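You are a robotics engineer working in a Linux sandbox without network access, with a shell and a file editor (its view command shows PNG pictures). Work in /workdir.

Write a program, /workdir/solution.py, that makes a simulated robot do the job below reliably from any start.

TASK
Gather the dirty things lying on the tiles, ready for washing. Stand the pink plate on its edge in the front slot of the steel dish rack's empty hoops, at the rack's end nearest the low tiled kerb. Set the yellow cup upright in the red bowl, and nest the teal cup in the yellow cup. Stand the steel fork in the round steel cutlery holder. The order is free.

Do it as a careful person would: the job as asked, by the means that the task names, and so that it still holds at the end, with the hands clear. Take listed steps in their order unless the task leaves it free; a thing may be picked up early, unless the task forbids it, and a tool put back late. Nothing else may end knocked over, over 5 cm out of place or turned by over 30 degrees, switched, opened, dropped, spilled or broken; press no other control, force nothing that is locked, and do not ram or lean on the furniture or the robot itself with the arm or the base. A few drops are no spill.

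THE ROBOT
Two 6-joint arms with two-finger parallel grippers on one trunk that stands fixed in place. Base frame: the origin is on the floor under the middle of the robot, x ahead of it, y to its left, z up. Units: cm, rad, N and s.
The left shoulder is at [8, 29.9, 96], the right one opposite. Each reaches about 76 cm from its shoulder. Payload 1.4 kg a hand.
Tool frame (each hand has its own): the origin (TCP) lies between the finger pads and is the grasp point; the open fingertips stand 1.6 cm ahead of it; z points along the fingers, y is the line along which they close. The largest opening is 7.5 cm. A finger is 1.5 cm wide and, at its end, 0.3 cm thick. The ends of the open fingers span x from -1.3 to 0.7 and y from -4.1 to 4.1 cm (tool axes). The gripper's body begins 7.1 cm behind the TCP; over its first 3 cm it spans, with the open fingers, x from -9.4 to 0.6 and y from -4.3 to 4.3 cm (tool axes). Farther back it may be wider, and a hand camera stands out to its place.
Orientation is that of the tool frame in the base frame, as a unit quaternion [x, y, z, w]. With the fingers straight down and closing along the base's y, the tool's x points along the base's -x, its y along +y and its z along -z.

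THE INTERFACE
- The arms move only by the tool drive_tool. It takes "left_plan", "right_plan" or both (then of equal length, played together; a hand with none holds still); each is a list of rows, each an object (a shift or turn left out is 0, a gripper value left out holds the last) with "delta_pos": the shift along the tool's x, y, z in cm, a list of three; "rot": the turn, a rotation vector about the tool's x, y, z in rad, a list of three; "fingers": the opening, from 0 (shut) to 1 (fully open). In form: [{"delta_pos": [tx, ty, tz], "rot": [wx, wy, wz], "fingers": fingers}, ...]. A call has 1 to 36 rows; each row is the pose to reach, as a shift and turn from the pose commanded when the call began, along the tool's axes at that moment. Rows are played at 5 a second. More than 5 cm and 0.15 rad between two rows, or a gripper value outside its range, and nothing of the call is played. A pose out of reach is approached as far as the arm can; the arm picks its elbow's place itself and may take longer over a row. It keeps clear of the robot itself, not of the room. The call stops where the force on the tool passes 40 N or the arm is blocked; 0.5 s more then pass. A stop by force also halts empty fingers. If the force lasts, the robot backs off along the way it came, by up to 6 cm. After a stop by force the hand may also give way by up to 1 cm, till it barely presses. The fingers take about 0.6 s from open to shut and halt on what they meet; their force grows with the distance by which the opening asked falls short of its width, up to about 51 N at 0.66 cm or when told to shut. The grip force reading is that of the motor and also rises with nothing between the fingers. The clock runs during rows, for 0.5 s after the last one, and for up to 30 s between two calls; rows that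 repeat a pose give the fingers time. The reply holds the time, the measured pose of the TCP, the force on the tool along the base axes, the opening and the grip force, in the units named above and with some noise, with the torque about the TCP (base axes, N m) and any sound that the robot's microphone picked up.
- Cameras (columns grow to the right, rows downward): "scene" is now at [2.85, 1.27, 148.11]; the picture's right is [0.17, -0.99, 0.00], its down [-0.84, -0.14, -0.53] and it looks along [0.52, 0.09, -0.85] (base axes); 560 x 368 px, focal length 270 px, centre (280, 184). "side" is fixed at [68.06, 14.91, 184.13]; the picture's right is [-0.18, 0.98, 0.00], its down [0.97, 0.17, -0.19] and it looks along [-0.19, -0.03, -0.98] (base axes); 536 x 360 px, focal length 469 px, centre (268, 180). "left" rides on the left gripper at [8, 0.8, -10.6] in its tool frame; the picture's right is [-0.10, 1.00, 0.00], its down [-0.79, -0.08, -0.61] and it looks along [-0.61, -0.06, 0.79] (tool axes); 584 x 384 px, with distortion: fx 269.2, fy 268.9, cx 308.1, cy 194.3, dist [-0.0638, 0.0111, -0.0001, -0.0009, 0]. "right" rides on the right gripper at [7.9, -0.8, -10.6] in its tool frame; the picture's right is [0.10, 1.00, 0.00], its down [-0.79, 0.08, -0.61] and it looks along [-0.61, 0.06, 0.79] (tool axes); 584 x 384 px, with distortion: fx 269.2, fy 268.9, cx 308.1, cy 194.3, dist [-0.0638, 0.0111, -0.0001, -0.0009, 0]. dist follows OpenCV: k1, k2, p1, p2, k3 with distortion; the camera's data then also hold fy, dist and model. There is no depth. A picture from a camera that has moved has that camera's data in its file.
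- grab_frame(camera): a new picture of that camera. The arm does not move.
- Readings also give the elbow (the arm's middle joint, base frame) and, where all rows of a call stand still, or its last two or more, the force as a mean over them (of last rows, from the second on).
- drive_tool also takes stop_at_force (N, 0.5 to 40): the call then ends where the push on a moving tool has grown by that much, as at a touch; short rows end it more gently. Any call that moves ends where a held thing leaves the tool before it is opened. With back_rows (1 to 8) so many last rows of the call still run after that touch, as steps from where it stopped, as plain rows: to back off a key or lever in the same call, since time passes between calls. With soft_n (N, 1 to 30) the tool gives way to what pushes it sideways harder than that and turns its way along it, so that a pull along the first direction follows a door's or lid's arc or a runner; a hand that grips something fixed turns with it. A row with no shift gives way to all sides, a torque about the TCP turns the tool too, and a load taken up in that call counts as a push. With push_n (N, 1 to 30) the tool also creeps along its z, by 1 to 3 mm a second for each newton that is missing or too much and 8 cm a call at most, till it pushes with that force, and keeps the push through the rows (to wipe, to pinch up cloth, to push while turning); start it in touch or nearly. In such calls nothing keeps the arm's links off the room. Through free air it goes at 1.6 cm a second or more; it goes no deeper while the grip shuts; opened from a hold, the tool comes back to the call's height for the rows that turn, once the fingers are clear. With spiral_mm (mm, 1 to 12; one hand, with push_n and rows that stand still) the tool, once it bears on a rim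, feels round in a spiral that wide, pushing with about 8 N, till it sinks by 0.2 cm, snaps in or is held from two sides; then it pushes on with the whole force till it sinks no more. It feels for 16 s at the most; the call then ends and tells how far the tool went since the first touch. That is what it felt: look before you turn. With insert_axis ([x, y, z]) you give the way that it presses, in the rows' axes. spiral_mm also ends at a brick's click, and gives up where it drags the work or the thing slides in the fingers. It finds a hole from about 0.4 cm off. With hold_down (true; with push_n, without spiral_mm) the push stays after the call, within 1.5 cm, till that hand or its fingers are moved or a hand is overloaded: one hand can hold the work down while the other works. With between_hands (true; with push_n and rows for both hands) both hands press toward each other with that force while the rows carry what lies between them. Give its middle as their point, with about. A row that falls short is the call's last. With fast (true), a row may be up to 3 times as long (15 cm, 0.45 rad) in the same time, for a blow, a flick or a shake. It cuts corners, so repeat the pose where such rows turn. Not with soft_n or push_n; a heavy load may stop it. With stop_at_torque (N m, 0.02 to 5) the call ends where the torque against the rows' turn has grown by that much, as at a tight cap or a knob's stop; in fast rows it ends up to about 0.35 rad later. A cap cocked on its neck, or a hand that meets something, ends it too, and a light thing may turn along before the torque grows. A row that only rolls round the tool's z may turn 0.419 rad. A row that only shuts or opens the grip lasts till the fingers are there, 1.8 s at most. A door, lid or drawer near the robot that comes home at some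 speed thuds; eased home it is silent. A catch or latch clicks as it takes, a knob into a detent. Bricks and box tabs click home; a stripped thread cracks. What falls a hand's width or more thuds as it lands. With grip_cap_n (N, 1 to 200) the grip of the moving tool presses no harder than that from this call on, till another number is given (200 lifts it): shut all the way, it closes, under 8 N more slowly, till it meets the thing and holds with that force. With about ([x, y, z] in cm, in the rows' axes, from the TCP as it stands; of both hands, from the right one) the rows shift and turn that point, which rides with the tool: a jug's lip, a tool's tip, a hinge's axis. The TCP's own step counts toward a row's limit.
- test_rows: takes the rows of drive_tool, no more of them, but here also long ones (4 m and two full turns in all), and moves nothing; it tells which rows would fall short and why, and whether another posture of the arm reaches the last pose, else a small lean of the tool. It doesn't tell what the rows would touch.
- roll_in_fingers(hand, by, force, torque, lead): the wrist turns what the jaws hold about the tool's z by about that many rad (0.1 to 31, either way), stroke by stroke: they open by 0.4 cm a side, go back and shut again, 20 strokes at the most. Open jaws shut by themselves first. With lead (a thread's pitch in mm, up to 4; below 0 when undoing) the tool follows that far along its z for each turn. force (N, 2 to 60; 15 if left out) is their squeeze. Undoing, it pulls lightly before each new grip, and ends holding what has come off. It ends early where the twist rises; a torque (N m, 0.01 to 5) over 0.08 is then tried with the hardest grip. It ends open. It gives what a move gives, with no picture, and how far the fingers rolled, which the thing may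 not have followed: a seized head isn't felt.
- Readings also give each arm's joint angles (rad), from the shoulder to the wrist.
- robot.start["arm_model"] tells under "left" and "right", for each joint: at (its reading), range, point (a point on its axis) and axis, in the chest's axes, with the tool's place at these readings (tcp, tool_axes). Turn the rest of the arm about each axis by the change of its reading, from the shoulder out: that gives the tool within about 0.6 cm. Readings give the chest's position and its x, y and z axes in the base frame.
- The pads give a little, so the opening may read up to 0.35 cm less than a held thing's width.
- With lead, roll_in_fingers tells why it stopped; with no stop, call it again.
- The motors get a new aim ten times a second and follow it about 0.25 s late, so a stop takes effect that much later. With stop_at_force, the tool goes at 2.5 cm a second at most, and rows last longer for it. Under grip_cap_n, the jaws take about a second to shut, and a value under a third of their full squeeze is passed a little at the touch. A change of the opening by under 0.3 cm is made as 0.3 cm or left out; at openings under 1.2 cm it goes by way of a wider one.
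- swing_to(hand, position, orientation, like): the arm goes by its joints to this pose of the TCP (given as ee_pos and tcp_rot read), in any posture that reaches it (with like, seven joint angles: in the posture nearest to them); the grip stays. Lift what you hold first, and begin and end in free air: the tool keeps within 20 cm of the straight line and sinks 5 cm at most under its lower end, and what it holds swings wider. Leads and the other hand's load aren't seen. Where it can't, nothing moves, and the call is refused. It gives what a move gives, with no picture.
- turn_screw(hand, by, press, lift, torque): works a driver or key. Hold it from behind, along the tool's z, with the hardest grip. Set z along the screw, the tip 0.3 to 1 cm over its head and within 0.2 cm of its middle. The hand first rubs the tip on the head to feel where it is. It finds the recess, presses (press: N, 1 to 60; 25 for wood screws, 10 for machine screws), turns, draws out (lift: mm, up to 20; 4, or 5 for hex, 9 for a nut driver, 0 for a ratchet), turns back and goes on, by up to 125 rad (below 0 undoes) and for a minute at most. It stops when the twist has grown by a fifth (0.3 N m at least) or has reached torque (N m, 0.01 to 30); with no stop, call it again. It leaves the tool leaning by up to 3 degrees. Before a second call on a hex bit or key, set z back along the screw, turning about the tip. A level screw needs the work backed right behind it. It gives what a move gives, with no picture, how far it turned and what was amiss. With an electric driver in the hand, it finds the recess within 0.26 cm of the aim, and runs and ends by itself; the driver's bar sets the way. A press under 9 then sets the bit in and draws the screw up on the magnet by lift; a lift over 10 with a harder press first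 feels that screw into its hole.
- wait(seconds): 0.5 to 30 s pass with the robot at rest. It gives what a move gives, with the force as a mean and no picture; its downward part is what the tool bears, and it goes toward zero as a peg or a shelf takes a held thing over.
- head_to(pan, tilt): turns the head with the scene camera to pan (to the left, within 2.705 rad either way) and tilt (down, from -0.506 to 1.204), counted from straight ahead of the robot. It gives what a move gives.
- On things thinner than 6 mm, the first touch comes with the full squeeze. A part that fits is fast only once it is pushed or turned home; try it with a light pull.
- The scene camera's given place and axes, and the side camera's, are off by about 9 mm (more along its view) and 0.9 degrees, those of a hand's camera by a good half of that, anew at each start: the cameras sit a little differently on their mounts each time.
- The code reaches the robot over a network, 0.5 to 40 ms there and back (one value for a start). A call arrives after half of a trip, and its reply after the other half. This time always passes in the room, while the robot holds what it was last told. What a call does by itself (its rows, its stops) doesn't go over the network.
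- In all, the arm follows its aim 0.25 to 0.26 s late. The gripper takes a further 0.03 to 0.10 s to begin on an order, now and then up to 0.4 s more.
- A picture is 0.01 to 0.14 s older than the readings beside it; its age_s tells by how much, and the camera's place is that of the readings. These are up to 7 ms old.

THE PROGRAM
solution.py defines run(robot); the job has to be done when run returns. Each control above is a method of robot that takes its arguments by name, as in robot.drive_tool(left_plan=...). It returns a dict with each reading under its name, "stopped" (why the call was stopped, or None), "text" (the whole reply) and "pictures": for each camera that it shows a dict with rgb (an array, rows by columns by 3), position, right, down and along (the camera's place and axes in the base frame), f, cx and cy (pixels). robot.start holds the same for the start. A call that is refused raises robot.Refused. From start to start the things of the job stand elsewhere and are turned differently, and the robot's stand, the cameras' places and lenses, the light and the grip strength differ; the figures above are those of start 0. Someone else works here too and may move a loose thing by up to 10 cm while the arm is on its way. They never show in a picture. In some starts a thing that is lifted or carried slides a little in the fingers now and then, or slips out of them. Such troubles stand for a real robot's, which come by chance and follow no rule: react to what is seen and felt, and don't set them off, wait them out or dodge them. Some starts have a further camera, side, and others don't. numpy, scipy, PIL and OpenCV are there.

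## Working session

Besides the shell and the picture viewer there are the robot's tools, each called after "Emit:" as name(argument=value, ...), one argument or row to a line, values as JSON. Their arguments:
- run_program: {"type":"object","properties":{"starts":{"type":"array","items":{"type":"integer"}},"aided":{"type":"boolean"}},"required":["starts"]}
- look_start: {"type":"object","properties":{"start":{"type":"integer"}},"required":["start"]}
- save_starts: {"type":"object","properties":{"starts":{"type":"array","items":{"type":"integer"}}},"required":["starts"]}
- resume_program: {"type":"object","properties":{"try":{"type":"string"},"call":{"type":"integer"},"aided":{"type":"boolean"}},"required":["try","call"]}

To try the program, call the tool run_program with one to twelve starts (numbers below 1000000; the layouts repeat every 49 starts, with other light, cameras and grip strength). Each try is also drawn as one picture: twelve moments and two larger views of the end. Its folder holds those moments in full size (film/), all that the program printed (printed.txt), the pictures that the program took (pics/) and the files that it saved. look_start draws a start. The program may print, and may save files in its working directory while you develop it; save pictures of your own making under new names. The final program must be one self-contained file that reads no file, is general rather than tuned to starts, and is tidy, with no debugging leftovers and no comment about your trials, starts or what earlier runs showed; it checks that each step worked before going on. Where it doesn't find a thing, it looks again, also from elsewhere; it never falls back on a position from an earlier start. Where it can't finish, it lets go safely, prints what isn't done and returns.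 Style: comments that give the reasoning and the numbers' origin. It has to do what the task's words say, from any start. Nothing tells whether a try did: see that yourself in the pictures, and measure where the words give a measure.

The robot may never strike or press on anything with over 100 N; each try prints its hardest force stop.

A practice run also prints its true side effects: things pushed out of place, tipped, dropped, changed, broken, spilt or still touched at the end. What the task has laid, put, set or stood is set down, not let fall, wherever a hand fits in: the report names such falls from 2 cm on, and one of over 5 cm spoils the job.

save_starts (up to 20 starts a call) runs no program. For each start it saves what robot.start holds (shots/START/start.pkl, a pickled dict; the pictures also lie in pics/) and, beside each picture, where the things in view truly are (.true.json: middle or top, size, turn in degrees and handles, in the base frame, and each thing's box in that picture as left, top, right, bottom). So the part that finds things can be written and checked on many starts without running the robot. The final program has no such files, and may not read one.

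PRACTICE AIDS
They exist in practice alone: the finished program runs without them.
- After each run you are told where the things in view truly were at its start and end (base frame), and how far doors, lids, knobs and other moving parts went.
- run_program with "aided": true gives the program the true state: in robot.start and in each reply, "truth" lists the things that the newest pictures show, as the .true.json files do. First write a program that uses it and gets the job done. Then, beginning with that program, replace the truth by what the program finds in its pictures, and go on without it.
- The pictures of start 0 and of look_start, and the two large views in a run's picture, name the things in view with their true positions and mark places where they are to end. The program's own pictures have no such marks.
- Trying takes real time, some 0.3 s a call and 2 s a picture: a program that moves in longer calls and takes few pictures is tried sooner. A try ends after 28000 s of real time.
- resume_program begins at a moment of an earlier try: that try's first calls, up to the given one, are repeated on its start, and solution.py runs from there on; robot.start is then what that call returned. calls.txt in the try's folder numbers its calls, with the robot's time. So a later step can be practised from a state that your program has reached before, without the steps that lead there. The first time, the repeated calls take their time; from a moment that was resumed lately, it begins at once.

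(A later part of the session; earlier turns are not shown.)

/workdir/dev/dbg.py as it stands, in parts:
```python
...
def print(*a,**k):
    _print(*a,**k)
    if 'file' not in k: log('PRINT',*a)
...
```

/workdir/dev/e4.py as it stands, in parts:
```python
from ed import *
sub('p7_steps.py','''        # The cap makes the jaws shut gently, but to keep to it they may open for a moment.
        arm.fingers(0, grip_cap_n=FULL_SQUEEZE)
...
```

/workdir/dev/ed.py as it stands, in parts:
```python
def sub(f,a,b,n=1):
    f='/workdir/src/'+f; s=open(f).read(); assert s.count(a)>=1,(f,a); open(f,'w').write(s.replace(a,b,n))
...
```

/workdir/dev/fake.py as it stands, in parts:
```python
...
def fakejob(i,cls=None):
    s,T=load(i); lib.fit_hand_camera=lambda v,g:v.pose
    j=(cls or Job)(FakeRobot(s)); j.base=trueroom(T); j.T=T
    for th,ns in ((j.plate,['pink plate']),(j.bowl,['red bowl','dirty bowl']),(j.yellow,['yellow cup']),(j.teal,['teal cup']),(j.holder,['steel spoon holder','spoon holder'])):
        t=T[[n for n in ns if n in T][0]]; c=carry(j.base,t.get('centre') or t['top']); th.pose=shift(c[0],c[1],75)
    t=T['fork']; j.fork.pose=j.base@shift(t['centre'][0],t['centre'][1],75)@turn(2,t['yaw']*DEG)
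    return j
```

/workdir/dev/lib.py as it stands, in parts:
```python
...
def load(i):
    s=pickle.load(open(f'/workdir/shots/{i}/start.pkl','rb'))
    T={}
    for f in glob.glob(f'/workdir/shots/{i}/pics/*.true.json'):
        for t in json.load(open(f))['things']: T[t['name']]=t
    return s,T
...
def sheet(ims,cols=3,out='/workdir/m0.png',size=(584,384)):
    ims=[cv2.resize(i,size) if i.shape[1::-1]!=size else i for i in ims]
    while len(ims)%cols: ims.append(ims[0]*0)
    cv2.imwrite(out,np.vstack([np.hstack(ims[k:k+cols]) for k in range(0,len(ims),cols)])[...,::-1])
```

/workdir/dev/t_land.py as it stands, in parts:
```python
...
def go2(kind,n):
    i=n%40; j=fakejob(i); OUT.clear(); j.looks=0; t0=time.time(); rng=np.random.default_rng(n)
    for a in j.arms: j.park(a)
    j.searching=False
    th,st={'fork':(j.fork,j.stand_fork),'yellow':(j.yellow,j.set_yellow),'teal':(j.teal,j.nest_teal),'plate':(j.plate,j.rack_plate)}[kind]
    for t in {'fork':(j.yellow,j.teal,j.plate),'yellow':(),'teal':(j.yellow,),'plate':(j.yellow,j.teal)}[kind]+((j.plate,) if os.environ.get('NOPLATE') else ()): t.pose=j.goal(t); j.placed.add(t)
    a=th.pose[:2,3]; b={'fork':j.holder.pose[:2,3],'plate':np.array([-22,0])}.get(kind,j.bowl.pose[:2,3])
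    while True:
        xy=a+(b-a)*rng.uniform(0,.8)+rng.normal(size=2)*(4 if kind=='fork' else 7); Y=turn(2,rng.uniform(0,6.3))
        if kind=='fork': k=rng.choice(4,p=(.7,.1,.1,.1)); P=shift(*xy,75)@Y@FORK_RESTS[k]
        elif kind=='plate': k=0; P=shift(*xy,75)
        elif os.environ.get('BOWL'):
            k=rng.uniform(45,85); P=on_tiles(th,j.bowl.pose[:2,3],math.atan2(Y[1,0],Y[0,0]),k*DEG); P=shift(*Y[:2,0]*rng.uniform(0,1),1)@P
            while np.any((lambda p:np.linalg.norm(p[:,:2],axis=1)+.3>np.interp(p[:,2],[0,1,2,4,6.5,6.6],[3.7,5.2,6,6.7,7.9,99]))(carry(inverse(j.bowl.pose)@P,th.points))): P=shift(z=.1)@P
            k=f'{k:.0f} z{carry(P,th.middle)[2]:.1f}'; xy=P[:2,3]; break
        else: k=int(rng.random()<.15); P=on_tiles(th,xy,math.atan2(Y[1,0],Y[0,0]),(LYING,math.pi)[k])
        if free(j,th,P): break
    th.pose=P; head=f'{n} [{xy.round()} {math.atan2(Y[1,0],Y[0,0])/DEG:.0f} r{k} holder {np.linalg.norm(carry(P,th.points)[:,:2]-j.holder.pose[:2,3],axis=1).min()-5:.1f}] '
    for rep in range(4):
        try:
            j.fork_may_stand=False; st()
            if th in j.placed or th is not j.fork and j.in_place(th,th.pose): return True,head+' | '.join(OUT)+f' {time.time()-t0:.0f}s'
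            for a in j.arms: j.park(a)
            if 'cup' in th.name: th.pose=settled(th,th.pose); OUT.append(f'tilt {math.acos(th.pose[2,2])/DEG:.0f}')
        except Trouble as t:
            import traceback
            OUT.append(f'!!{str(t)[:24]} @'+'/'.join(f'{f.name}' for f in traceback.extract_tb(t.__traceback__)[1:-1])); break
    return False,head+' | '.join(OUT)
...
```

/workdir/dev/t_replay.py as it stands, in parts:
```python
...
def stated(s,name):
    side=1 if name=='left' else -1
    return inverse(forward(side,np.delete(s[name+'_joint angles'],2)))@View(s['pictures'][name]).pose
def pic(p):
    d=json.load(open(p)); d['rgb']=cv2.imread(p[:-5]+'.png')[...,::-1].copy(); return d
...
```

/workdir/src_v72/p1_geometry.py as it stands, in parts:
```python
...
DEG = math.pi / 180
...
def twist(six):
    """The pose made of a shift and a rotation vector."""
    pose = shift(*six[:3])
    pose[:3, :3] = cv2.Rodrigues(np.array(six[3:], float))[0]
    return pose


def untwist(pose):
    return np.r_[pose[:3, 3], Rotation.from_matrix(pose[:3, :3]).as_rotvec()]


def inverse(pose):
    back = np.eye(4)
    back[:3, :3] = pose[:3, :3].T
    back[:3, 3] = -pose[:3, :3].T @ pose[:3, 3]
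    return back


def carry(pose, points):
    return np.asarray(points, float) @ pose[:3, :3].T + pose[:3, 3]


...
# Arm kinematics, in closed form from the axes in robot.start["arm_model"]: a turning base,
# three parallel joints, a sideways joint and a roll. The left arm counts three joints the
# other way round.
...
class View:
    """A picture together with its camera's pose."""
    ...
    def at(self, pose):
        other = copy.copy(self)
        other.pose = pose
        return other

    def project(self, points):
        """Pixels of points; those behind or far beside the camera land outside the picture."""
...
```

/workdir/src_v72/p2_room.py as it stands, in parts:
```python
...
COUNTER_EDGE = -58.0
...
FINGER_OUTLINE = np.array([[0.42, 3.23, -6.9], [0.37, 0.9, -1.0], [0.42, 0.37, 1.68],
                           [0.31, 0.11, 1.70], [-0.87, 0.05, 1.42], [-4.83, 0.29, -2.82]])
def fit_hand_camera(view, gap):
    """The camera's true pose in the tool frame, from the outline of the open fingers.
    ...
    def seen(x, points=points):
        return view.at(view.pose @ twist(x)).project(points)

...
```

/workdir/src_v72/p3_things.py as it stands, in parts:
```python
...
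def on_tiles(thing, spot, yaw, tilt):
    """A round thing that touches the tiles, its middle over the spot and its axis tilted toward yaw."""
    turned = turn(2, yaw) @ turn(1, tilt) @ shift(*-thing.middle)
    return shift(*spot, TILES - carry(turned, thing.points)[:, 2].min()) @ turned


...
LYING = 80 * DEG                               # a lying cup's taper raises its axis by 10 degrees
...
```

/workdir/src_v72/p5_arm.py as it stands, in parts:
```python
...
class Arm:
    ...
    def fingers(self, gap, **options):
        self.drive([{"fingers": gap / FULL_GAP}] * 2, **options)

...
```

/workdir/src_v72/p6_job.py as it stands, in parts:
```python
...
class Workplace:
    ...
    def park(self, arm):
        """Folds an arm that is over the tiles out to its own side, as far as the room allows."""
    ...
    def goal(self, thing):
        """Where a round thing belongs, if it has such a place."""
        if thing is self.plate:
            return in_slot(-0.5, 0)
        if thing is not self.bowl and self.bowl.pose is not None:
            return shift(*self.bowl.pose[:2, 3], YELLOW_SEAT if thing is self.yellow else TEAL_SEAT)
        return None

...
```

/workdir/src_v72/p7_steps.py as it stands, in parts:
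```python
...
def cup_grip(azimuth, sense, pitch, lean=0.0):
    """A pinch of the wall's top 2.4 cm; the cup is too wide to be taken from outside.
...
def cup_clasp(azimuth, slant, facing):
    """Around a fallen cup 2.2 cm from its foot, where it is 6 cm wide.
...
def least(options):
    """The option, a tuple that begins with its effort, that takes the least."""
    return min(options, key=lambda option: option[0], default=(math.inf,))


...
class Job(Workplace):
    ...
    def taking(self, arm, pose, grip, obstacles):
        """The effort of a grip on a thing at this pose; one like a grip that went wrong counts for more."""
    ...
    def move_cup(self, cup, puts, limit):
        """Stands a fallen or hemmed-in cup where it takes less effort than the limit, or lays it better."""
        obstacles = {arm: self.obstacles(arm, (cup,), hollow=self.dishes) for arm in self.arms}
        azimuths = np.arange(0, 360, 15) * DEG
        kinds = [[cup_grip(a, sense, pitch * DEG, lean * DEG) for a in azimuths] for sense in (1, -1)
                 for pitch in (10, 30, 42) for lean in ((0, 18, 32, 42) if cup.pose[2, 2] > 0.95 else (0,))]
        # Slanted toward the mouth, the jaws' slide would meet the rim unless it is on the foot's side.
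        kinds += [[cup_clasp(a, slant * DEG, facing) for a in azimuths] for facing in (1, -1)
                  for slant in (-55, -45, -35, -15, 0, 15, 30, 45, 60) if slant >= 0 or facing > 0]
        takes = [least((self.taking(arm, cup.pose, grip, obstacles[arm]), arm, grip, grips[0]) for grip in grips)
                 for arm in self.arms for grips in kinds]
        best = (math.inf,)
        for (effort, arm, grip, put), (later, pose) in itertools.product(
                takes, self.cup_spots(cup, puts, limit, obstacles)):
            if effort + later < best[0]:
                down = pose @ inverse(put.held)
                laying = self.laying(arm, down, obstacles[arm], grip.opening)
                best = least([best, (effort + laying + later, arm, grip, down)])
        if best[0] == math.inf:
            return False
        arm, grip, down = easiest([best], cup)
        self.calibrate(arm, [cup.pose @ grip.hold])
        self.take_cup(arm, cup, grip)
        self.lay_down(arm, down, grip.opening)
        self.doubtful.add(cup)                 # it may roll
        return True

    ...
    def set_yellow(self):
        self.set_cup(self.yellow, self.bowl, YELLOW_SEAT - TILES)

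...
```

```bash
cd /workdir/dev && cat > t_267.py <<'E'
from t_plan import *
j=fakejob(20); j.looks=0
for a in j.arms: j.park(a)
j.searching=False
j.plate.pose=j.goal(j.plate)
c=carry(j.base,(27.3,24.7,78.4)); f=carry(j.base,(24.0,25.3,77.9)); yaw=math.atan2(*(c-f)[1::-1])
print(c,f,yaw/DEG,COUNTER_EDGE)
cup=j.yellow; cup.pose=on_tiles(cup,c[:2],yaw,LYING)
obstacles={arm:j.obstacles(arm,(cup,),hollow=j.dishes) for arm in j.arms}
az=np.arange(0,360,15)*DEG
for arm in j.arms:
  for facing in (1,-1):
    for slant in (-55,-45,-35,-15,0,15,30,45,60):
        e=least((j.taking(arm,cup.pose,cup_clasp(a,slant*DEG,facing),obstacles[arm]),a) for a in az)
        if e[0]<99: print(arm.name,'clasp',facing,slant,e)
  for sense in (1,-1):
    for pitch in (10,30,42):
        e=least((j.taking(arm,cup.pose,cup_grip(a,sense,pitch*DEG),obstacles[arm]),a) for a in az)
        if e[0]<99: print(arm.name,'pinch',sense,pitch,e)
try: j.set_yellow(); print(OUT)
except Trouble as t: print(t)
E
OMP_NUM_THREADS=1 timeout 300 python3 t_267.py
```

```text
[-53.4   12.35  78.4 ] [-56.62  13.29  77.9 ] -16.30484646876604 -58.0
left clasp -1 -45 (np.float64(1.9972825134626162), np.float64(0.0))
left clasp -1 -35 (np.float64(0.8738100531969929), np.float64(6.021385919380437))
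left clasp -1 -15 (np.float64(0.9154348060396833), np.float64(6.021385919380437))
no arm can take the yellow cup and bring it to its place
```

```bash
cd /workdir/dev && nproc && sed -n 30,60p ../runs/073_start267266/calls.txt | cut -c1-200; sed -i 's/(4 if kind==.fork. else 7)/(4 if kind=="fork" else float(os.environ.get("SC",7)))/' t_land.py && time SC=12 OMP_NUM_THREADS=1 timeout 560 python3 t_land.py yellow 60
```

```text
2
30 74.9 s grab_frame
31 80.1 s drive_tool
32 80.1 s grab_frame
33 81.0 s drive_tool
34 82.3 s drive_tool
35 86.2 s drive_tool
36 87.1 s drive_tool
37 92.3 s drive_tool
38 94.6 s drive_tool
39 95.7 s drive_tool
40 97.4 s drive_tool
41 102.7 s drive_tool
42 102.7 s grab_frame
43 107.2 s drive_tool
44 107.2 s grab_frame
45 112.7 s drive_tool
46 119.9 s grab_frame
47 124.3 s drive_tool
48 124.3 s grab_frame
49 130.1 s drive_tool
50 136.8 s drive_tool
51 138.5 s drive_tool
52 138.5 s grab_frame
53 139.8 s drive_tool
54 140.6 s drive_tool
55 140.6 s grab_frame
56 141.5 s drive_tool
57 142.3 s drive_tool
58 143.0 s drive_tool
59 143.8 s drive_tool
60 144.7 s drive_tool
44 of 60 direct 5
3 [[-31. -38.] -99 r0 holder 1.8] !!no arm can take the yell @set_yellow/set_cup/e
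15 [[-29. -14.] 16 r0 holder 2.2] !!no arm can take the yell @set_yellow/set_cup/e
16 [[-18. -17.] 67 r0 holder 4.8] !!no arm can take the yell @set_yellow/set_cup/e
17 [[-21. -13.] -175 r1 holder 10.5] !!no arm can take the yell @set_yellow/set_cup/e
18 [[-18. -20.] -134 r0 holder 3.0] !!no arm can take the yell @set_yellow/set_cup/e
21 [[-23. -21.] 32 r0 holder 0.5] !!no arm can take the yell @set_yellow/set_cup/e
26 [[-25. -19.] -24 r0 holder 2.0] !!no arm can take the yell @set_yellow/set_cup/e
30 [[-21. -22.] -146 r0 holder 2.4] !!no arm can take the yell @set_yellow/set_cup/e
35 [[-18. -17.] 28 r0 holder 7.2] !!no arm can take the yell @set_yellow/set_cup/e
43 [[-31. -11.] -57 r0 holder 5.6] !!no arm can take the yell @set_yellow/set_cup/e
44 [[-26.  -8.] -10 r0 holder 9.6] !!no arm can take the yell @set_yellow/set_cup/e
48 [[-17.  -7.] -109 r0 holder 15.4] !!no arm can take the yell @set_yellow/set_cup/e
51 [[-22. -20.] 20 r1 holder 2.3] !!no arm can take the yell @set_yellow/set_cup/e
53 [[-24.  -9.] -112 r0 holder 16.5] !!no arm can take the yell @set_yellow/set_cup/e
57 [[-43.  -2.] -13 r0 holder 20.6] !!no arm can take the yell @set_yellow/set_cup/e
58 [[-34. -34.] 75 r0 holder 0.6] !!no arm can take the yell @set_yellow/set_cup/e
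real	3m50.318s
user	7m13.674s
sys	0m0.262s
```

```bash
cd /workdir && for r in 062 063 072 073; do cat runs/${r}_*/printed.txt; done | sed 's/stopped in row [0-9]*//; s/left arm/arm/; s/right arm/arm/; s/(left hand)//; s/(right hand)//' | cut -c1-90 | sort | uniq -c | sort -rn; cd dev; time NOPLATE=1 SC=12 OMP_NUM_THREADS=1 timeout 560 python3 t_land.py yellow 3 15 16 17 18 21 26 30 35 43 44 48 51 53 57 58
```

```text
     47 All four things are in their places.
      8 yellow cup: no arm can take the yellow cup and bring it to its place
      8 pink plate: no arm can take the pink plate and bring it to its place
      5 fork: the arm was stopped:  : the held thing left the tool; the commanded pose is now the 
      4 yellow cup: the yellow cup is not where it was
      3 teal cup: the teal cup is not where it was
      3 teal cup: the fingers missed the teal cup
      3 pink plate: the pink plate is not where it was
      2 yellow cup: the fingers missed the yellow cup
      2 fork: the fork is not where it was
      1 yellow cup: the arm was stopped:  : the held thing left the tool; the commanded pose is no
      1 yellow cup: the arm cannot reach
      1 teal cup: the teal cup does not sit in the fingers as it should
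      1 fork: the fingers missed the fork
      1 Not done: yellow cup, teal cup
9 of 16 direct 1
3 [[-39.  -3.] -109 r0 holder 14.6] !!no arm can take the yell @set_yellow/set_cup/e
15 [[-29. -14.] 16 r0 holder 2.2] !!no arm can take the yell @set_yellow/set_cup/e
21 [[-23. -21.] 32 r0 holder 0.5] !!no arm can take the yell @set_yellow/set_cup/e
30 [[-21. -22.] -146 r0 holder 2.4] !!no arm can take the yell @set_yellow/set_cup/e
43 [[-31. -11.] -57 r0 holder 5.6] !!no arm can take the yell @set_yellow/set_cup/e
51 [[-41.   5.] -90 r0 holder 24.0] !!no arm can take the yell @set_yellow/set_cup/e
58 [[-34. -34.] 75 r0 holder 0.6] !!no arm can take the yell @set_yellow/set_cup/e
real	1m33.305s
user	2m56.698s
sys	0m0.187s
```

```bash
cd /workdir/dev && cat resume.py dbg.py ed.py build.sh
```

```text
# ---- resuming ----
_run_dbg=run
class _Res:
    def __init__(s,r):
        s.r=r; s.start=dict(r.wait(seconds=0.5)); s.start['pictures']={c:r.grab_frame(camera=c)['pictures'][c] for c in('scene','left','right')}
    def __getattr__(s,n): return getattr(s.r,n)
def run(robot): _run_dbg(_Res(robot))


# ---- experiment helpers ----
import pickle, time, traceback
np.set_printoptions(precision=2,suppress=True,linewidth=170)
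_log=open('log.txt','w'); _views=[]
def log(*a): print(*a,file=_log,flush=True)
_print=print
def print(*a,**k):
    _print(*a,**k)
    if 'file' not in k: log('PRINT',*a)
def desc(P):
    return f"{P[:3,3]} z-axis {P[:3,2]} tilt {math.degrees(math.acos(max(-1,min(1,P[2,2])))):.1f}"
def _save(name,v,T,gap,place):
    d=dict(v.__dict__); d.pop('grey'); d.pop('hsv')
    with open('views.pkl','ab') as f: pickle.dump((name,d,T,gap,{t.name:t.pose for t in place.things},[(a.thing and a.thing.name,a.held,a.tool()) for a in place.arms]),f)
    _views.append(name); return len(_views)-1
_look=Arm.look
def _look2(self,**kw):
    v=_look(self,**kw); k=_save(self.name,v,self.tool(),self.gap,self.place); log('  look',k,self.name,'sd %.2f'%self.unsureness(self.q)); return v
Arm.look=_look2
_ov=Workplace.overview
def _ov2(self):
    v=_ov(self); log('  overview',_save('scene',v,None,None,self)); return v
Workplace.overview=_ov2
def _notes(r): return [l for l in r['text'].split('\n') if any(w in l.lower() for w in('reach','sound','heard','thud','micro','left the'))] or ''
_play=Arm.play
def _play2(self,path,*a,**k):
    goal=self.tool(path[-1]); n=len(path)
    try: _play(self,path,*a,**k)
    finally:
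        r=self.place.reading; T=self.tool()
        log(f"   t={r['t']:.1f} {self.name} {n} rows at",T[:3,3],'err',T[:3,3]-goal[:3,3],'%.1f deg'%(apart(T,goal)[1]/DEG),'F',np.array(r[self.name+'_force']),'gap',self.gap,r[self.name+'_grasp_force'],'slack %.2f'%slack(self.q),r['stopped'] or '',_notes(r))
Arm.play=_play2
_fing=Arm.fingers
def _fing2(self,gap,**k):
    _fing(self,gap,**k); r=self.place.reading; log(f"   t={r['t']:.1f} fingers",gap,'->',self.gap,r[self.name+'_grasp_force'],self.tool()[:3,3],'F',np.array(r[self.name+'_force']),r['stopped'] or '',_notes(r))
Arm.fingers=_fing2
def _wrap(cls,name,after=None):
    f=getattr(cls,name)
    def g(self,*a,**k):
        t0=time.process_time(); log(f'>{name}',*[getattr(x,'name','') for x in a])
        try: r=f(self,*a,**k)
        except Trouble as t: log(f'!{name}:',t); raise
        if after: after(self,r,*a)
        if time.process_time()-t0>3: log(f'<{name} cpu {time.process_time()-t0:.0f}s')
        return r
    setattr(cls,name,g)
def _sv(self,r):
    for t in self.things: log('    ',t.name,None if t.pose is None else (t.pose[:3,3].round(1).tolist(),round(math.atan2(t.pose[1,0],t.pose[0,0])/DEG),round(math.acos(min(1,t.pose[2,2]))/DEG)),'PLACED' if t in self.placed else '')
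_wrap(Workplace,'survey',_sv); _wrap(Arm,'back_out')
for _n in 'look_at move_fork sweep_fork slide move_cup draw_plate tip_up set_yellow nest_teal rack_plate stand_fork reach_for lift let_go recover'.split(): _wrap(Job,_n)
_wrap(Job,'refit',lambda s,r,v,t:log('     ->',t.pose[:3,3],round(math.atan2(t.pose[1,0],t.pose[0,0])/DEG)))
_wrap(Job,'look_in_hand',lambda s,r,a:log('     held',untwist(a.held)[:3],a.held[:3,2],a.held[:3,0]))
_run=run
_last={}
_NAMES=('pink plate','red bowl','yellow cup','teal cup','fork','steel spoon holder')
def tlog(job,*names,r=None):
    r=r or job.robot.grab_frame(camera='side')
    for t in r.get('truth',[]):
        if t['name'] in (names or _NAMES) and 'centre' in t:
            c=carry(job.base,t['centre']); key=(*np.round(c*2),t.get('tilt'))
            if names or _last.get(t['name'])!=key:
                _last[t['name']]=key
                est=''
                for a in job.arms:
                    if a.thing and a.thing.name==t['name']:
                        P=a.tool()@a.held; est=f'  IN HAND est-true {carry(P,getattr(a.thing,"middle",(0,0,1.1)))-c} est tilt {math.acos(P[2,2])/DEG:.0f}'
                log('      TRUE',t['name'],c,'tilt',t.get('tilt'),'yaw %.0f'%(t.get('yaw',0)+math.atan2(job.base[1,0],job.base[0,0])/DEG),t.get('foot_top_z'),est)
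_init=Workplace.__init__
class _Spy:
    def __init__(s,robot,job): s.r=robot; s.job=job
    def __getattr__(s,n): return getattr(s.r,n)
    def grab_frame(s,camera):
        r=s.r.grab_frame(camera=camera)
        if s.job.base is not None and camera!='side': tlog(s.job,r=r)
        return r
def _init2(self,robot): _init(self,_Spy(robot,self))
Workplace.__init__=_init2
def run(robot):
    try: _run(robot)
    except BaseException: log(traceback.format_exc()); raise
_route=Arm.route
def _route2(self,start,end,obstacles,gap=None,**k):
    r=_route(self,start,end,obstacles,gap,**k)
    if r is None:
        p=self.place; robot,reading=p.robot,p.reading
        p.robot=None; p.reading={k:v for k,v in reading.items() if k!='pictures'}
        d=dict(name=self.name,start=start,end=end,obstacles=obstacles,gap=gap,base=p.base,reading=p.reading,errors=self.errors,shy=self.shyness,thing=self.thing and self.thing.name,held=self.held,poses={t.name:t.pose for t in p.things})
        with open('noway.pkl','ab') as f: pickle.dump(d,f)
        p.robot,p.reading=robot,reading
        log('NOWAY start',self.gaps(start,obstacles,gap).round(1),'end',self.gaps(end,obstacles,gap).round(1))
    return r
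Arm.route=_route2
def sub(f,a,b,n=1):
    f='/workdir/src/'+f; s=open(f).read(); assert s.count(a)>=1,(f,a); open(f,'w').write(s.replace(a,b,n))
def span(f,a,b,new):
    f='/workdir/src/'+f; s=open(f).read(); i=s.index(a); j=len(s) if b is None else s.index(b,i+1); open(f,'w').write(s[:i]+new+s[j:])
#!/bin/bash
# usage: build.sh [extra files]
cd /workdir; cat src/p[0-9]*.py "$@" > solution.py; python3 -c "import ast;ast.parse(open('solution.py').read())"; wc -l solution.py
```

```bash
cd /workdir/dev && python3 - <<'E'
from ed import *
sub('p7_steps.py',"""        # Slanted toward the mouth, the jaws' slide would meet the rim unless it is on the foot's side.""","""        # Slanted far toward the mouth, the jaws' slide would meet the rim unless it is on the foot's side.""")
sub('p7_steps.py',"if slant >= 0 or facing > 0]","if slant >= -15 or facing > 0]")
E
sed -i 's/^    th.pose=P; head=/    if os.environ.get("NOTEAL"): j.teal.pose=shift(-50,20,75)\n    th.pose=P; head=/' t_land.py
time NOTEAL=1 NOPLATE=1 SC=12 OMP_NUM_THREADS=1 timeout 560 python3 t_land.py yellow 3 15 21 30 43 51 58;  NOPLATE=1 SC=12 OMP_NUM_THREADS=1 timeout 560 python3 t_land.py yellow 3 15 21 30 43 51 58; OMP_NUM_THREADS=1 timeout 300 python3 t_267.py; cd ..; dev/build.sh dev/dbg.py dev/resume.py
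```

```text
4 of 7 direct 2
21 [[-23. -21.] 32 r0 holder 0.5] !!no arm can take the yell @set_yellow/set_cup/e
30 [[-21. -22.] -146 r0 holder 2.4] !!no arm can take the yell @set_yellow/set_cup/e
58 [[-34. -34.] 75 r0 holder 0.6] !!no arm can take the yell @set_yellow/set_cup/e
0 of 7 direct 0
3 [[-39.  -3.] -109 r0 holder 14.6] !!no arm can take the yell @set_yellow/set_cup/e
15 [[-29. -14.] 16 r0 holder 2.2] !!no arm can take the yell @set_yellow/set_cup/e
21 [[-23. -21.] 32 r0 holder 0.5] !!no arm can take the yell @set_yellow/set_cup/e
30 [[-21. -22.] -146 r0 holder 2.4] !!no arm can take the yell @set_yellow/set_cup/e
43 [[-31. -11.] -57 r0 holder 5.6] !!no arm can take the yell @set_yellow/set_cup/e
51 [[-41.   5.] -90 r0 holder 24.0] !!no arm can take the yell @set_yellow/set_cup/e
58 [[-34. -34.] 75 r0 holder 0.6] !!no arm can take the yell @set_yellow/set_cup/e
[-53.4   12.35  78.4 ] [-56.62  13.29  77.9 ] -16.30484646876604 -58.0
left clasp -1 -45 (np.float64(1.9972825134626162), np.float64(0.0))
left clasp -1 -35 (np.float64(0.8738100531969929), np.float64(6.021385919380437))
left clasp -1 -15 (np.float64(0.9154348060396833), np.float64(6.021385919380437))
['move_cup l 6.2']
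2184 solution.py
real	0m48.322s
user	1m30.809s
sys	0m0.118s
```

Emit:
resume_program(
  try="073_start267266",
  call=41,
  aided=true,
)

```text
start 267266: the program ran to its end; ended at 726 s after 331 calls; force stops 0; side effects: none; picture: runs/074_start267266/film.png
truly, at the start (base frame, cm): pink plate middle [55.8, 20.2, 76.7], turned 96.0 degrees; left front plate slot top [81.7, 18.0, 84.5], turned -84.0 degrees; yellow cup middle [58.7, 2.2, 79.0], turned -84.0 degrees; dirty bowl top [31.2, 6.0, 76.0], turned 7.0 degrees; teal cup middle [46.1, -0.4, 79.0], turned 20.0 degrees; dirty cup top [58.7, 2.2, 75.6], turned -84.0 degrees; fork middle [36.3, -21.5, 76.1], turned -44.0 degrees; spoon holder top [54.0, -10.4, 75.4], turned -84.0 degrees; big wash pot middle [52.8, -48.3, 81.3], turned -97.0 degrees; steel wok turner middle [61.2, -43.6, 85.1], turned -151.0 degrees; steel spoon holder middle [54.0, -10.4, 80.8], turned -84.0 degrees; red bowl middle [31.2, 6.0, 78.2], turned 7.0 degrees; blue scouring sponge middle [69.3, -14.7, 75.9]
truly, at the end (base frame, cm): pink plate middle [82.2, 17.5, 95.1], turned -89.0 degrees; left front plate slot top [81.7, 18.0, 84.5], turned -84.0 degrees; yellow cup middle [31.3, 5.8, 80.0], turned 140.0 degrees; dirty bowl top [31.2, 6.0, 76.0], turned 7.0 degrees; teal cup middle [31.3, 5.8, 84.5], turned 11.0 degrees; dirty cup top [31.3, 5.8, 76.6], turned 140.0 degrees; fork middle [36.3, -21.5, 76.1], turned -44.0 degrees; spoon holder top [54.0, -10.4, 75.4], turned -84.0 degrees; big wash pot middle [52.8, -48.3, 81.3], turned -97.0 degrees; steel wok turner middle [61.2, -43.6, 85.1], turned -151.0 degrees; steel spoon holder middle [54.0, -10.4, 80.8], turned -84.0 degrees
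truly, parts that move: blue tap lever turns from 0 (shut) to 90 (open) degrees: 0 at the start, 0 to 0 on the way, 0 at the end
yellow cup: the yellow cup is not where it was
pink plate: the fingers get no firm bite on the plate
pink plate: the fingers get no firm bite on the plate
pink plate: the fingers get no firm bite on the plate
fork: the fingers missed the fork
fork: the fingers missed the fork
fork: the fingers missed the fork
pink plate: the fingers get no firm bite on the plate
fork: the fingers missed the fork
fork: the fingers missed the fork
fork: the fingers missed the fork
fork: the fingers missed the fork
fork: the fingers missed the fork
Not done: fork
```

```bash
cd /workdir/dev && cat t_moved.py; cat t_move.py | head -40
```

```text
import re,glob,sys,numpy as np
# first unexplained displacement of each thing
for f in sorted(glob.glob('/workdir/runs/01[0-9]*/log.txt')+glob.glob('/workdir/runs/0[2-9]*/log.txt')):
    first={}; last={}; touched=set(); t=0; when={}; ctx=''
    for l in open(f):
        m=re.search(r't=(\S+)',l); t=float(m[1]) if m else t
        if l.startswith(('>set_y','>nest','>rack','>stand')): ctx=l[1:6]
        if l.startswith('>lift'): touched.add(' '.join(l.split()[2:]))
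        if l.startswith('>draw_plate'): touched.add('pink plate')
        m=re.search(r'TRUE ([a-z ]+) \[(.*?)\]',l)
        if m and m[1] not in touched:
            p=np.array(m[2].split(),float); first.setdefault(m[1],p); last[m[1]]=p
            if np.linalg.norm(p-first[m[1]])>2: when.setdefault(m[1],(t,ctx))
    for n in when: print(f.split('/')[-2],n,first[n][:2].round(),'->',last[n][:2].round(),round(np.linalg.norm(first[n]-last[n]),1),when[n])
"""planner coverage with one thing moved: t_move.py KIND N | KIND n1 n2 ..."""
from t_plan import *
import traceback,builtins
def moved(kind,n):
    j=fakejob(n%40); rng=np.random.default_rng(n+7); th=getattr(j,kind)
    for _ in range(500):
        a=rng.uniform(0,6.3); P=shift(*rng.uniform(5,10)*np.array([math.cos(a),math.sin(a)]))@th.pose; pts=carry(P,th.points)
        def far(o): return np.linalg.norm(pts[:,None,:2]-carry(o.pose,o.points)[:,:2],axis=2).min()>.8 and np.linalg.norm(P[:2,3]-o.pose[:2,3])>6
        sp=np.column_stack([pts,np.zeros(len(pts))])
        if -57<pts[:,0].min() and box_gaps(sp,FIXED_BOXES[1:]).min()>.3 and np.linalg.norm(pts[:,:2]-(-36,-63),axis=1).min()>16 and all(far(o) for o in j.things if o is not th): th.pose=P; break
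    return j,th
def go3(kind,n):
    j,th=moved(kind,n); OUT.clear(); j.looks=0; t0=time.time(); head=f'{n} [{th.pose[:2,3].round()}] '
    def survey():
        j.searching=True
        for a in j.arms: j.park(a)
        for t in j.dishes:
            if j.in_place(t,t.pose): j.placed.add(t)
            else: t.pose=settled(t,t.pose)
        j.fork_may_stand=j.fork in j.placed; j.searching=False
        if th in j.placed and not os.environ.get('WHOLE'): raise StopIteration
    j.survey=survey; j.find_room=lambda:None
    lib.print=lambda s:OUT.append('!'+s[:4]+':'+s.split(': ')[1][:22]) if '!'+s[:4]+':'+s.split(': ')[1][:22] not in OUT[-1:] else None
    try: un=j.work()
    except StopIteration: un=[]
    return not un,head+' | '.join(OUT)+f' {time.time()-t0:.0f}s'
if __name__=='__main__':
    from multiprocessing import Pool
    L=range(*map(int,sys.argv[2].split(':'))) if ':' in sys.argv[2] else map(int,sys.argv[2:])
    with Pool(2) as p: R=p.starmap(go3,[(sys.argv[1],n) for n in L],1)
    print(sys.argv[1],sum(r[0] for r in R),'of',len(R),'without trouble',sum(r[0] and '!' not in r[1] for r in R))
    for ok,s in R:
        if not ok or os.environ.get('ALL'): print(s)
```

```bash
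cd /workdir && grep -n "def fit_hand_camera" -B32 -A42 solution.py; grep -n ">reach_for right fork" -A14 runs/074_start267266/log.txt | head -50 | cut -c1-190
```

```text
329-def scene_prior(pose):
330-    """Uncertainty of the scene camera's pose: its mount (0.9 cm, 0.9 degrees) and the stand."""
331-    def with_stand(x):
332-        return untwist(inverse(pose) @ shift(x[0], x[1]) @ turn(2, x[2]) @ pose)
333-
334-    slope = jacobian(with_stand, np.zeros(3)) * (3.0, 3.0, 3 * DEG)
335-    return slope @ slope.T + np.diag([0.9] * 3 + [0.9 * DEG] * 3) ** 2
336-
337-
338-def locate_room(view):
339-    """Returns the scene camera's pose in the room frame and how well the rack matched.
340-
341-    The tile joints repeat, so several frames fit them; the hoops pick the right one.
342-    """
343-    candidates = [view.at(base @ view.pose) for base in tile_matches(view)]
344-    best = (None, 0.0)
345-    for placed in sorted(candidates, key=lambda c: -rack_match(c, 2.0))[:8]:
346-        x, _, agreeing = register(placed, scene_prior(placed.pose))
347-        match = rack_match(placed.at(placed.pose @ twist(x)), 0.8) * min(1, agreeing / 18)
348-        if match > best[1]:
349-            best = (placed.pose @ twist(x), match)
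350-    return best
351-
352-
353-# --------------------------------------------------------------------------------------------
354-# The fingers as the hand camera sees them
355-# --------------------------------------------------------------------------------------------
356-# Corners of a finger's outline in the tool frame, y counted outward from the pad.
357-FINGER_OUTLINE = np.array([[0.42, 3.23, -6.9], [0.37, 0.9, -1.0], [0.42, 0.37, 1.68],
358-                           [0.31, 0.11, 1.70], [-0.87, 0.05, 1.42], [-4.83, 0.29, -2.82]])
359-
360-
361:def fit_hand_camera(view, gap):
362-    """The camera's true pose in the tool frame, from the outline of the open fingers.
363-
364-    The mount is off by about 5 mm, too much for a thin fork. The view is in the tool frame.
365-    """
366-    pieces = list(zip(FINGER_OUTLINE, FINGER_OUTLINE[1:], (10, 10, 2, 4, 12)))
367-    points = np.vstack([a + np.outer((np.arange(n) + 0.5) / n, b - a) for a, b, n in pieces])
368-    ways = np.vstack([np.tile(unit(b - a), (n, 1)) for a, b, n in pieces])
369-    half, mirror = len(points), np.array([1, -1, 1])
370-    points = points + (0, gap / 2, 0)
371-    points, ways = np.vstack([points, points * mirror]), np.vstack([ways, -ways * mirror])
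372-    bright = cv2.GaussianBlur(np.log(view.rgb.astype(np.float32).max(2) + 12), (0, 0), 0.8)
373-
374-    def value(pixels):
375-        return map_coordinates(bright, [pixels[..., 1], pixels[..., 0]], order=1, mode="nearest")
376-
377-    def seen(x, points=points):
378-        return view.at(view.pose @ twist(x)).project(points)
379-
380-    def outward(x):
381-        way = seen(x, points + 0.01 * ways) - seen(x)
382-        return np.column_stack([-way[:, 1], way[:, 0]]) / np.linalg.norm(way, axis=1)[:, None]
383-
384-    # First slide each dark outline over the picture, then settle on the edges themselves.
385-    x = np.zeros(6)
386-    pixels, normals = seen(x), outward(x)
387-    slides = np.array(list(itertools.product(range(-36, 37), repeat=2)), float)
388-    for finger in (slice(0, half), slice(half, None)):
389-        slid = pixels[finger] + slides[:, None]
390-        contrast = value(slid + 3 * normals[finger]) - value(slid - 3 * normals[finger])
391-        pixels[finger] = slid[np.clip(contrast, -0.3, 0.5).mean(1).argmax()]
392-    x[:3] = least_squares(lambda t: (seen(np.r_[t, 0, 0, 0]) - pixels).ravel(), x[:3]).x
393-    steps = np.arange(-4, 4.1, 0.25)[:, None, None]
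394-    for _ in range(3):
395-        normals = outward(x)
396-        near = seen(x) + steps * normals
397-        rise = np.exp(value(near + 0.7 * normals)) - np.exp(value(near - 0.7 * normals))
398-        edges = near[rise.argmax(0), np.arange(len(points))]
399-        clear = value(edges + 2.5 * normals) - value(edges - 2.5 * normals) > 0.3
400-        x = least_squares(lambda x: np.r_[((seen(x) - edges) * normals).sum(1) * clear,
401-                                          x[:3] / 0.5, x[3:] / 0.006], x, loss="soft_l1").x
402-    return view.pose @ twist(x)
403-
288:>reach_for right fork 
289-   t=392.9 right 10 rows at [-50.64 -32.64  83.3 ] err [ 0.08  0.36 -0.21] 1.5 deg F [ 3.6  3.6 -1. ] gap 3.12 0.1 slack 0.42  
290-  look 32 right sd 0.34
291->refit  fork
292-     -> [-49.24 -33.11  74.99] -50
293-   t=394.4 right 4 rows at [-50.49 -31.44  79.44] err [ 0.19 -0.06  0.33] 1.3 deg F [ 1.2 -0.7  2.1] gap 3.12 0.0 slack 0.48  
294-   t=395.2 right 1 rows at [-50.85 -31.7   79.  ] err [-0.16 -0.32 -0.11] 0.3 deg F [-1.  -2.3  1.5] gap 3.12 0.1 slack 0.48  
295-   t=395.9 right 1 rows at [-50.61 -31.29  79.07] err [ 0.08  0.09 -0.04] 0.2 deg F [-1.7 -2.6  0.3] gap 3.12 0.1 slack 0.49  
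296-   t=397.4 right 5 rows at [-50.45 -31.12  76.52] err [0.24 0.26 0.26] 0.5 deg F [-0.1 -1.5  2.1] gap 3.12 0.1 slack 0.50  
297-   t=399.5 fingers 0 -> 0.0 2.7 [-50.58 -31.17  76.33] F [0.4 0.7 0.5]  
298-!stand_fork: the fingers missed the fork
299-PRINT fork: the fingers missed the fork
300->recover
301->let_go right 
302-   t=400.6 fingers 2.5 -> 2.51 0.1 [-50.58 -31.17  76.33] F [ 0.6 -0.3  1. ]  
--
331:>reach_for right fork 
332-   t=445.0 right 10 rows at [-49.49 -34.07  83.64] err [-0.07  0.28  0.13] 1.3 deg F [-3.  -2.   0.3] gap 2.99 0.1 slack 0.33  
333-  look 41 right sd 0.22
334->refit  fork
335-     -> [-49.4  -33.68  74.99] -50
336-   t=446.6 right 4 rows at [-49.32 -33.69  79.28] err [ 0.24 -0.21  0.17] 0.4 deg F [ 0.4 -0.7  2. ] gap 2.99 0.1 slack 0.37  
337-   t=447.3 right 1 rows at [-49.45 -33.52  79.1 ] err [ 0.1  -0.04 -0.01] 0.2 deg F [0.  0.5 0.9] gap 2.99 0.0 slack 0.38  
338-   t=448.8 right 5 rows at [-49.46 -33.4   76.29] err [0.09 0.09 0.05] 0.2 deg F [ 0.5 -0.1  2.2] gap 2.99 0.2 slack 0.38  
339-   t=450.9 fingers 0 -> 0.0 31.3 [-49.64 -33.49  76.1 ] F [1.  1.  0.5]  
340-!stand_fork: the fingers missed the fork
341-PRINT fork: the fingers missed the fork
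342->recover
343->let_go right 
344-   t=452.0 fingers 2.5 -> 2.51 0.1 [-49.64 -33.48  76.13] F [ 0.3 -0.7  1.8]  
345->back_out
--
363:>reach_for right fork 
364-   t=476.8 right 27 rows at [-49.38 -34.45  83.3 ] err [ 0.06 -0.13 -0.21] 0.2 deg F [-0.4 -1.9  1.2] gap 2.99 0.0 slack 0.34  
365-  look 45 right sd 0.17
366->refit  fork
367-     -> [-49.26 -33.64  74.99] -51
368-   t=478.3 right 4 rows at [-49.41 -33.39  79.1 ] err [ 0.    0.05 -0.01] 0.9 deg F [ 0.6 -1.   2.9] gap 2.99 0.1 slack 0.38  
369-   t=479.8 right 5 rows at [-49.4  -33.45  76.37] err [ 0.01 -0.01  0.13] 0.3 deg F [ 0.3 -0.3  4.4] gap 2.99 0.0 slack 0.39  
370-   t=481.9 fingers 0 -> 0.0 31.3 [-49.46 -33.56  76.24] F [-0.4 -0.2  1.9]  
371-!stand_fork: the fingers missed the fork
372-PRINT fork: the fingers missed the fork
373->recover
374->let_go right 
375-   t=483.0 fingers 2.5 -> 2.51 0.1 [-49.52 -33.57  76.21] F [-1.1 -0.5  0.3]  
376->back_out
377-   t=484.8 right 6 rows at [-51.78 -31.57  80.93] err [-0.38 -0.33 -0.48] 1.3 deg F [ 0.4 -0.2 -4.4] gap 2.51 0.2 slack 0.53  
--
481:>reach_for right fork 
482-   t=602.9 right 25 rows at [-49.74 -34.13  83.7 ] err [-0.11  0.14  0.19] 1.5 deg F [1.2 0.8 2.8] gap 2.99 0.1 slack 0.36  
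```

```bash
cd /workdir/dev && ls ../runs/074_start267266/pics | head -12; cat > t_eye.py <<'E'
from t_replay import *
def eye(p,name,gap):
    v=View(pic(p)); st=stated(s0,name); e=fit_hand_camera(v.at(st),gap); x=untwist(inverse(st)@e)
    im=v.rgb.copy(); P=FINGER_OUTLINE+(0,gap/2,0)
    for m in (1,-1):
        cv2.polylines(im,[v.at(e).project(P*(1,m,1)).round().astype(np.int32)],False,(0,255,0),1)
    cv2.putText(im,f'{name} {x[:3]} {x[3:]/DEG}',(5,15),0,.5,(255,255,0),1)
    return im,x
if __name__=='__main__':
    D='/workdir/runs/074_start267266/pics/'; ims=[]
    for n,g in(('left',2.5),('right',7.5)):
        ims.append(eye(f'/workdir/runs/073_start267266/pics/000_{n}.json',n,7.5)[0])
        ims.append(eye(sorted(glob.glob(D+f'*_{n}.json'))[0],n,g)[0])
    sheet(ims,2)
E
OMP_NUM_THREADS=1 timeout 300 python3 t_eye.py
```

```text
057_scene.json
057_scene.png
058_left.json
058_left.png
059_right.json
059_right.png
061_scene.json
061_scene.png
063_left.json
063_left.png
066_left.json
066_left.png
```

View /workdir/m0.png

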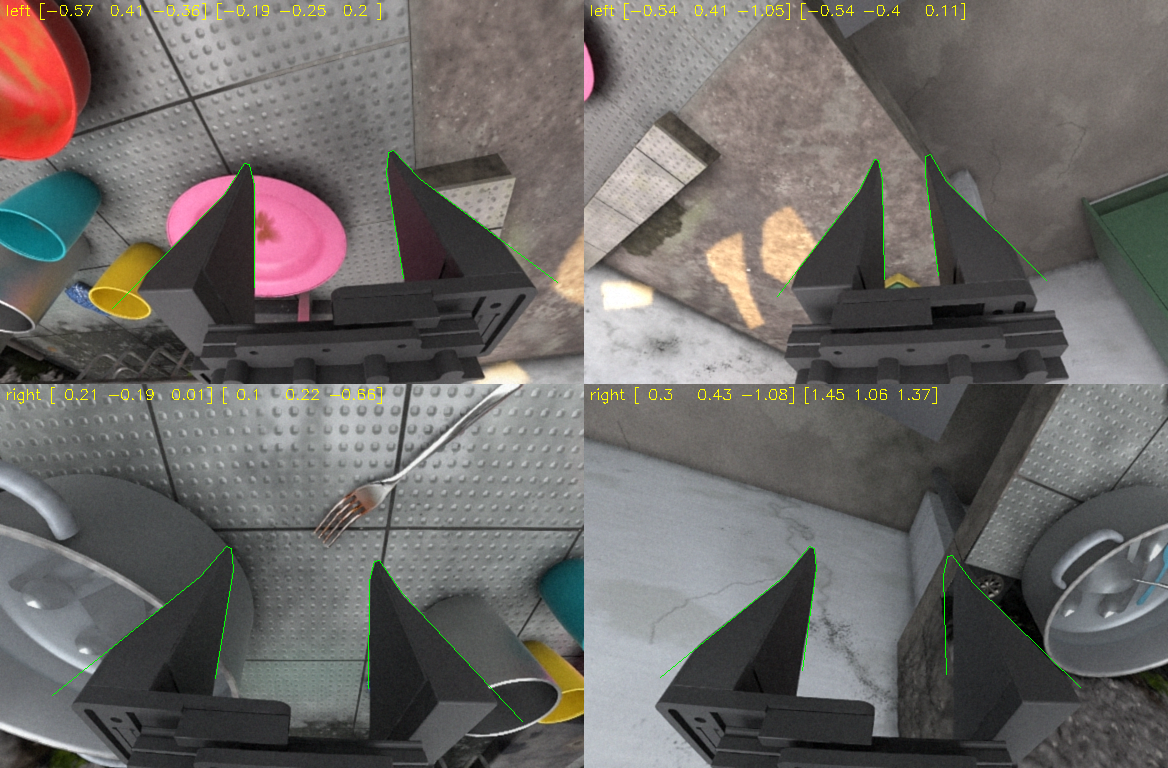

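```bash
cd /workdir/dev && cat > t_eye2.py <<'E'
from t_eye import *
def one(run):
    out=[]
    for n in('left','right'):
        ps=[p for p in sorted(glob.glob(f'{run}/pics/*_{n}.json'))][:3]
        xs=[]
        for p in ps:
            v=View(pic(p)); st=stated(s0,n); e=fit_hand_camera(v.at(st),7.5)
            xs.append(carry(inverse(e),(0,0,1.6)))   # fingertips in camera frame
        out.append((run,n,ps,[ (st[:3,:3]@(x-xs[0])) for x in xs[1:]]))
    return out
if __name__=='__main__':
    print(sorted({round(load(i)[0][n+'_finger_gap'],1) for i in range(40) for n in('left','right')}))
    runs=sorted(glob.glob('/workdir/runs/06[23]_*')+glob.glob('/workdir/runs/07[23]_*'))
    with Pool(2) as p: R=sum(p.map(one,runs),[])
    pickle.dump(R,open('/tmp/eye.pkl','wb'))
    d=np.array([r[3][0] for r in R if r[3]]); print(len(d),np.median(np.abs(d),0),np.percentile(np.abs(d),90,axis=0))
    for run,n,ps,ds in R:
        if ds and np.linalg.norm(ds[0])>.15: print(run[-16:],n,*ds)
E
OMP_NUM_THREADS=1 timeout 500 python3 t_eye2.py
```

```text
[7.5]
90 [0.01 0.   0.01] [0.02 0.01 0.04]
uns/062_start459 right [-0.05 -0.16  0.44] [-0.06 -0.14  0.43]
```

```bash
cd /workdir/dev && python3 - <<'E'
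from ed import *
sub('p2_room.py','''    """The camera's true pose in the tool frame, from the outline of the open fingers.
''','''    """The camera's true pose in the tool frame, from the open fingers' outline, and the share of that which fits.
''')
sub('p2_room.py','''                                          x[:3] / 0.5, x[3:] / 0.006], x, loss="soft_l1").x
    return view.pose @ twist(x)
''','''                                          x[:3] / 0.5, x[3:] / 0.006], x, loss="soft_l1").x
    return view.pose @ twist(x), np.mean(clear & (np.abs(((seen(x) - edges) * normals).sum(1)) < 1))
''')
E
sed -i 's/lib.fit_hand_camera=lambda v,g:v.pose/lib.fit_hand_camera=lambda v,g:(v.pose,1)/' fake.py
sed -i 's/e=fit_hand_camera(v.at(st),gap);/e=fit_hand_camera(v.at(st),gap)[0];/' t_eye.py
cat > t_eye2.py <<'E'
from t_eye import *
def one(run):
    out=[]
    for n in('left','right'):
        ps=[p for p in sorted(glob.glob(f'{run}/pics/*_{n}.json'))][:2]
        xs=[];ss=[]
        for p in ps:
            v=View(pic(p)); st=stated(s0,n); e,s=fit_hand_camera(v.at(st),7.5)
            xs.append(carry(inverse(e),(0,0,1.6))); ss.append(s)
        if len(xs)==2: out.append((run[-16:],n,*np.round(ss,2),st[:3,:3]@(xs[1]-xs[0])))
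    return out
if __name__=='__main__':
    runs=sorted(sum((glob.glob(f'/workdir/runs/{k}_*') for k in('029','030','031','033','037','040','049','057','062','063','072','073','074')),[]))
    t0=time.time()
    with Pool(2) as p: R=sum(p.map(one,runs),[])
    print(len(R),(time.time()-t0)/len(R),np.percentile([r[2] for r in R],(0,2,10,50,90)),np.percentile([r[3] for r in R],(0,2,10,50,90)))
    for r in R:
        if np.linalg.norm(r[4])>.1 or min(r[2:4])<.7: print(*r)
E
OMP_NUM_THREADS=1 timeout 560 python3 t_eye2.py
```

```text
257 0.07227940967574657 [0.04 0.48 0.67 0.83 0.91] [0.05 0.61 0.71 0.8  0.87]
uns/029_start101 right 0.58 0.75 [-0.    0.02  0.01]
uns/029_start103 right 0.57 0.74 [ 0.01 -0.   -0.04]
uns/029_start108 right 0.61 0.76 [0.   0.01 0.01]
uns/029_start110 right 0.63 0.75 [ 0.01 -0.   -0.03]
uns/029_start111 right 0.3 0.55 [-0.58 -0.02 -0.75]
uns/029_start116 right 0.07 0.72 [ 0.51 -0.3  -0.49]
runs/029_start99 left 0.92 0.68 [-0.01 -0.01  0.01]
uns/030_start173 left 0.89 0.8 [-0.03  0.02  0.09]
uns/031_start176 right 0.79 0.67 [-0.    0.01 -0.03]
uns/031_start177 right 0.66 0.82 [-0.   -0.03 -0.05]
uns/031_start180 right 0.68 0.76 [ 0.01 -0.02 -0.01]
uns/031_start184 right 0.82 0.57 [-0.16  0.11  0.34]
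uns/031_start185 right 0.59 0.84 [-0.02  0.    0.02]
uns/033_start186 right 0.66 0.88 [ 0.03 -0.02 -0.05]
uns/033_start209 right 0.67 0.66 [ 0.01 -0.    0.  ]
uns/037_start199 right 0.72 0.58 [-0.03  0.01  0.04]
uns/037_start208 right 0.64 0.74 [ 0.    0.01 -0.02]
uns/037_start209 right 0.67 0.63 [0.01 0.   0.01]
uns/040_start327 right 0.68 0.87 [ 0.01 -0.02 -0.03]
uns/049_start363 right 0.62 0.79 [-0.   -0.01 -0.02]
uns/049_start366 left 0.89 0.62 [0.02 0.   0.08]
uns/057_start398 right 0.83 0.66 [-0.   -0.01  0.03]
uns/057_start404 right 0.39 0.79 [0.05 0.02 0.22]
uns/057_start405 right 0.67 0.8 [-0. -0. -0.]
uns/062_start453 right 0.62 0.83 [-0.  0. -0.]
uns/062_start454 right 0.68 0.61 [-0.01 -0.01  0.02]
uns/062_start459 right 0.12 0.75 [-0.05 -0.16  0.44]
uns/062_start466 left 0.92 0.53 [-0.02 -0.    0.01]
uns/062_start480 right 0.59 0.82 [ 0.02 -0.01 -0.1 ]
/063_start182735 right 0.92 0.67 [ 0.01  0.01 -0.01]
/063_start396868 left 0.63 0.88 [-0.01 -0.02 -0.04]
/063_start576635 right 0.64 0.74 [-0.01 -0.02 -0.01]
/063_start597913 right 0.68 0.88 [ 0.01  0.   -0.02]
/063_start754126 left 0.88 0.64 [ 0.02 -0.    0.02]
s/063_start84241 right 0.64 0.8 [ 0.01 -0.01 -0.01]
/072_start401334 left 0.78 0.78 [-0.05  0.01  0.11]
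/072_start401334 right 0.68 0.87 [-0.   -0.   -0.02]
/072_start449752 right 0.59 0.89 [-0.01 -0.03 -0.04]
/072_start612323 right 0.7 0.67 [0. 0. 0.]
/072_start874033 right 0.68 0.61 [0.01 0.02 0.04]
/073_start204417 right 0.63 0.87 [-0.01  0.01 -0.03]
/073_start267266 right 0.64 0.86 [ 0.01 -0.02 -0.04]
/073_start268286 right 0.93 0.63 [-0.   -0.01  0.01]
/073_start346932 right 0.62 0.71 [ 0.01  0.01 -0.02]
/073_start715241 right 0.79 0.64 [-0.04  0.02  0.06]
ns/073_start9519 right 0.67 0.8 [-0.01 -0.01  0.01]
/074_start267266 left 0.04 0.05 [-2.24  0.9   2.8 ]
/074_start267266 right 0.47 0.74 [ 0.53  0.29 -1.09]
```

```bash
cd /workdir/dev && cat > t_eye3.py <<'E'
from t_eye import *
ims=[]
for run in('029_start111','029_start116','062_start459','031_start184'):
    ims+=[eye(p,'right',7.5)[0] for p in sorted(glob.glob(f'/workdir/runs/{run}/pics/*_right.json'))[:2]]
sheet(ims,4,size=(400,264))
E
OMP_NUM_THREADS=1 timeout 300 python3 t_eye3.py
```

```text
(no output)
```

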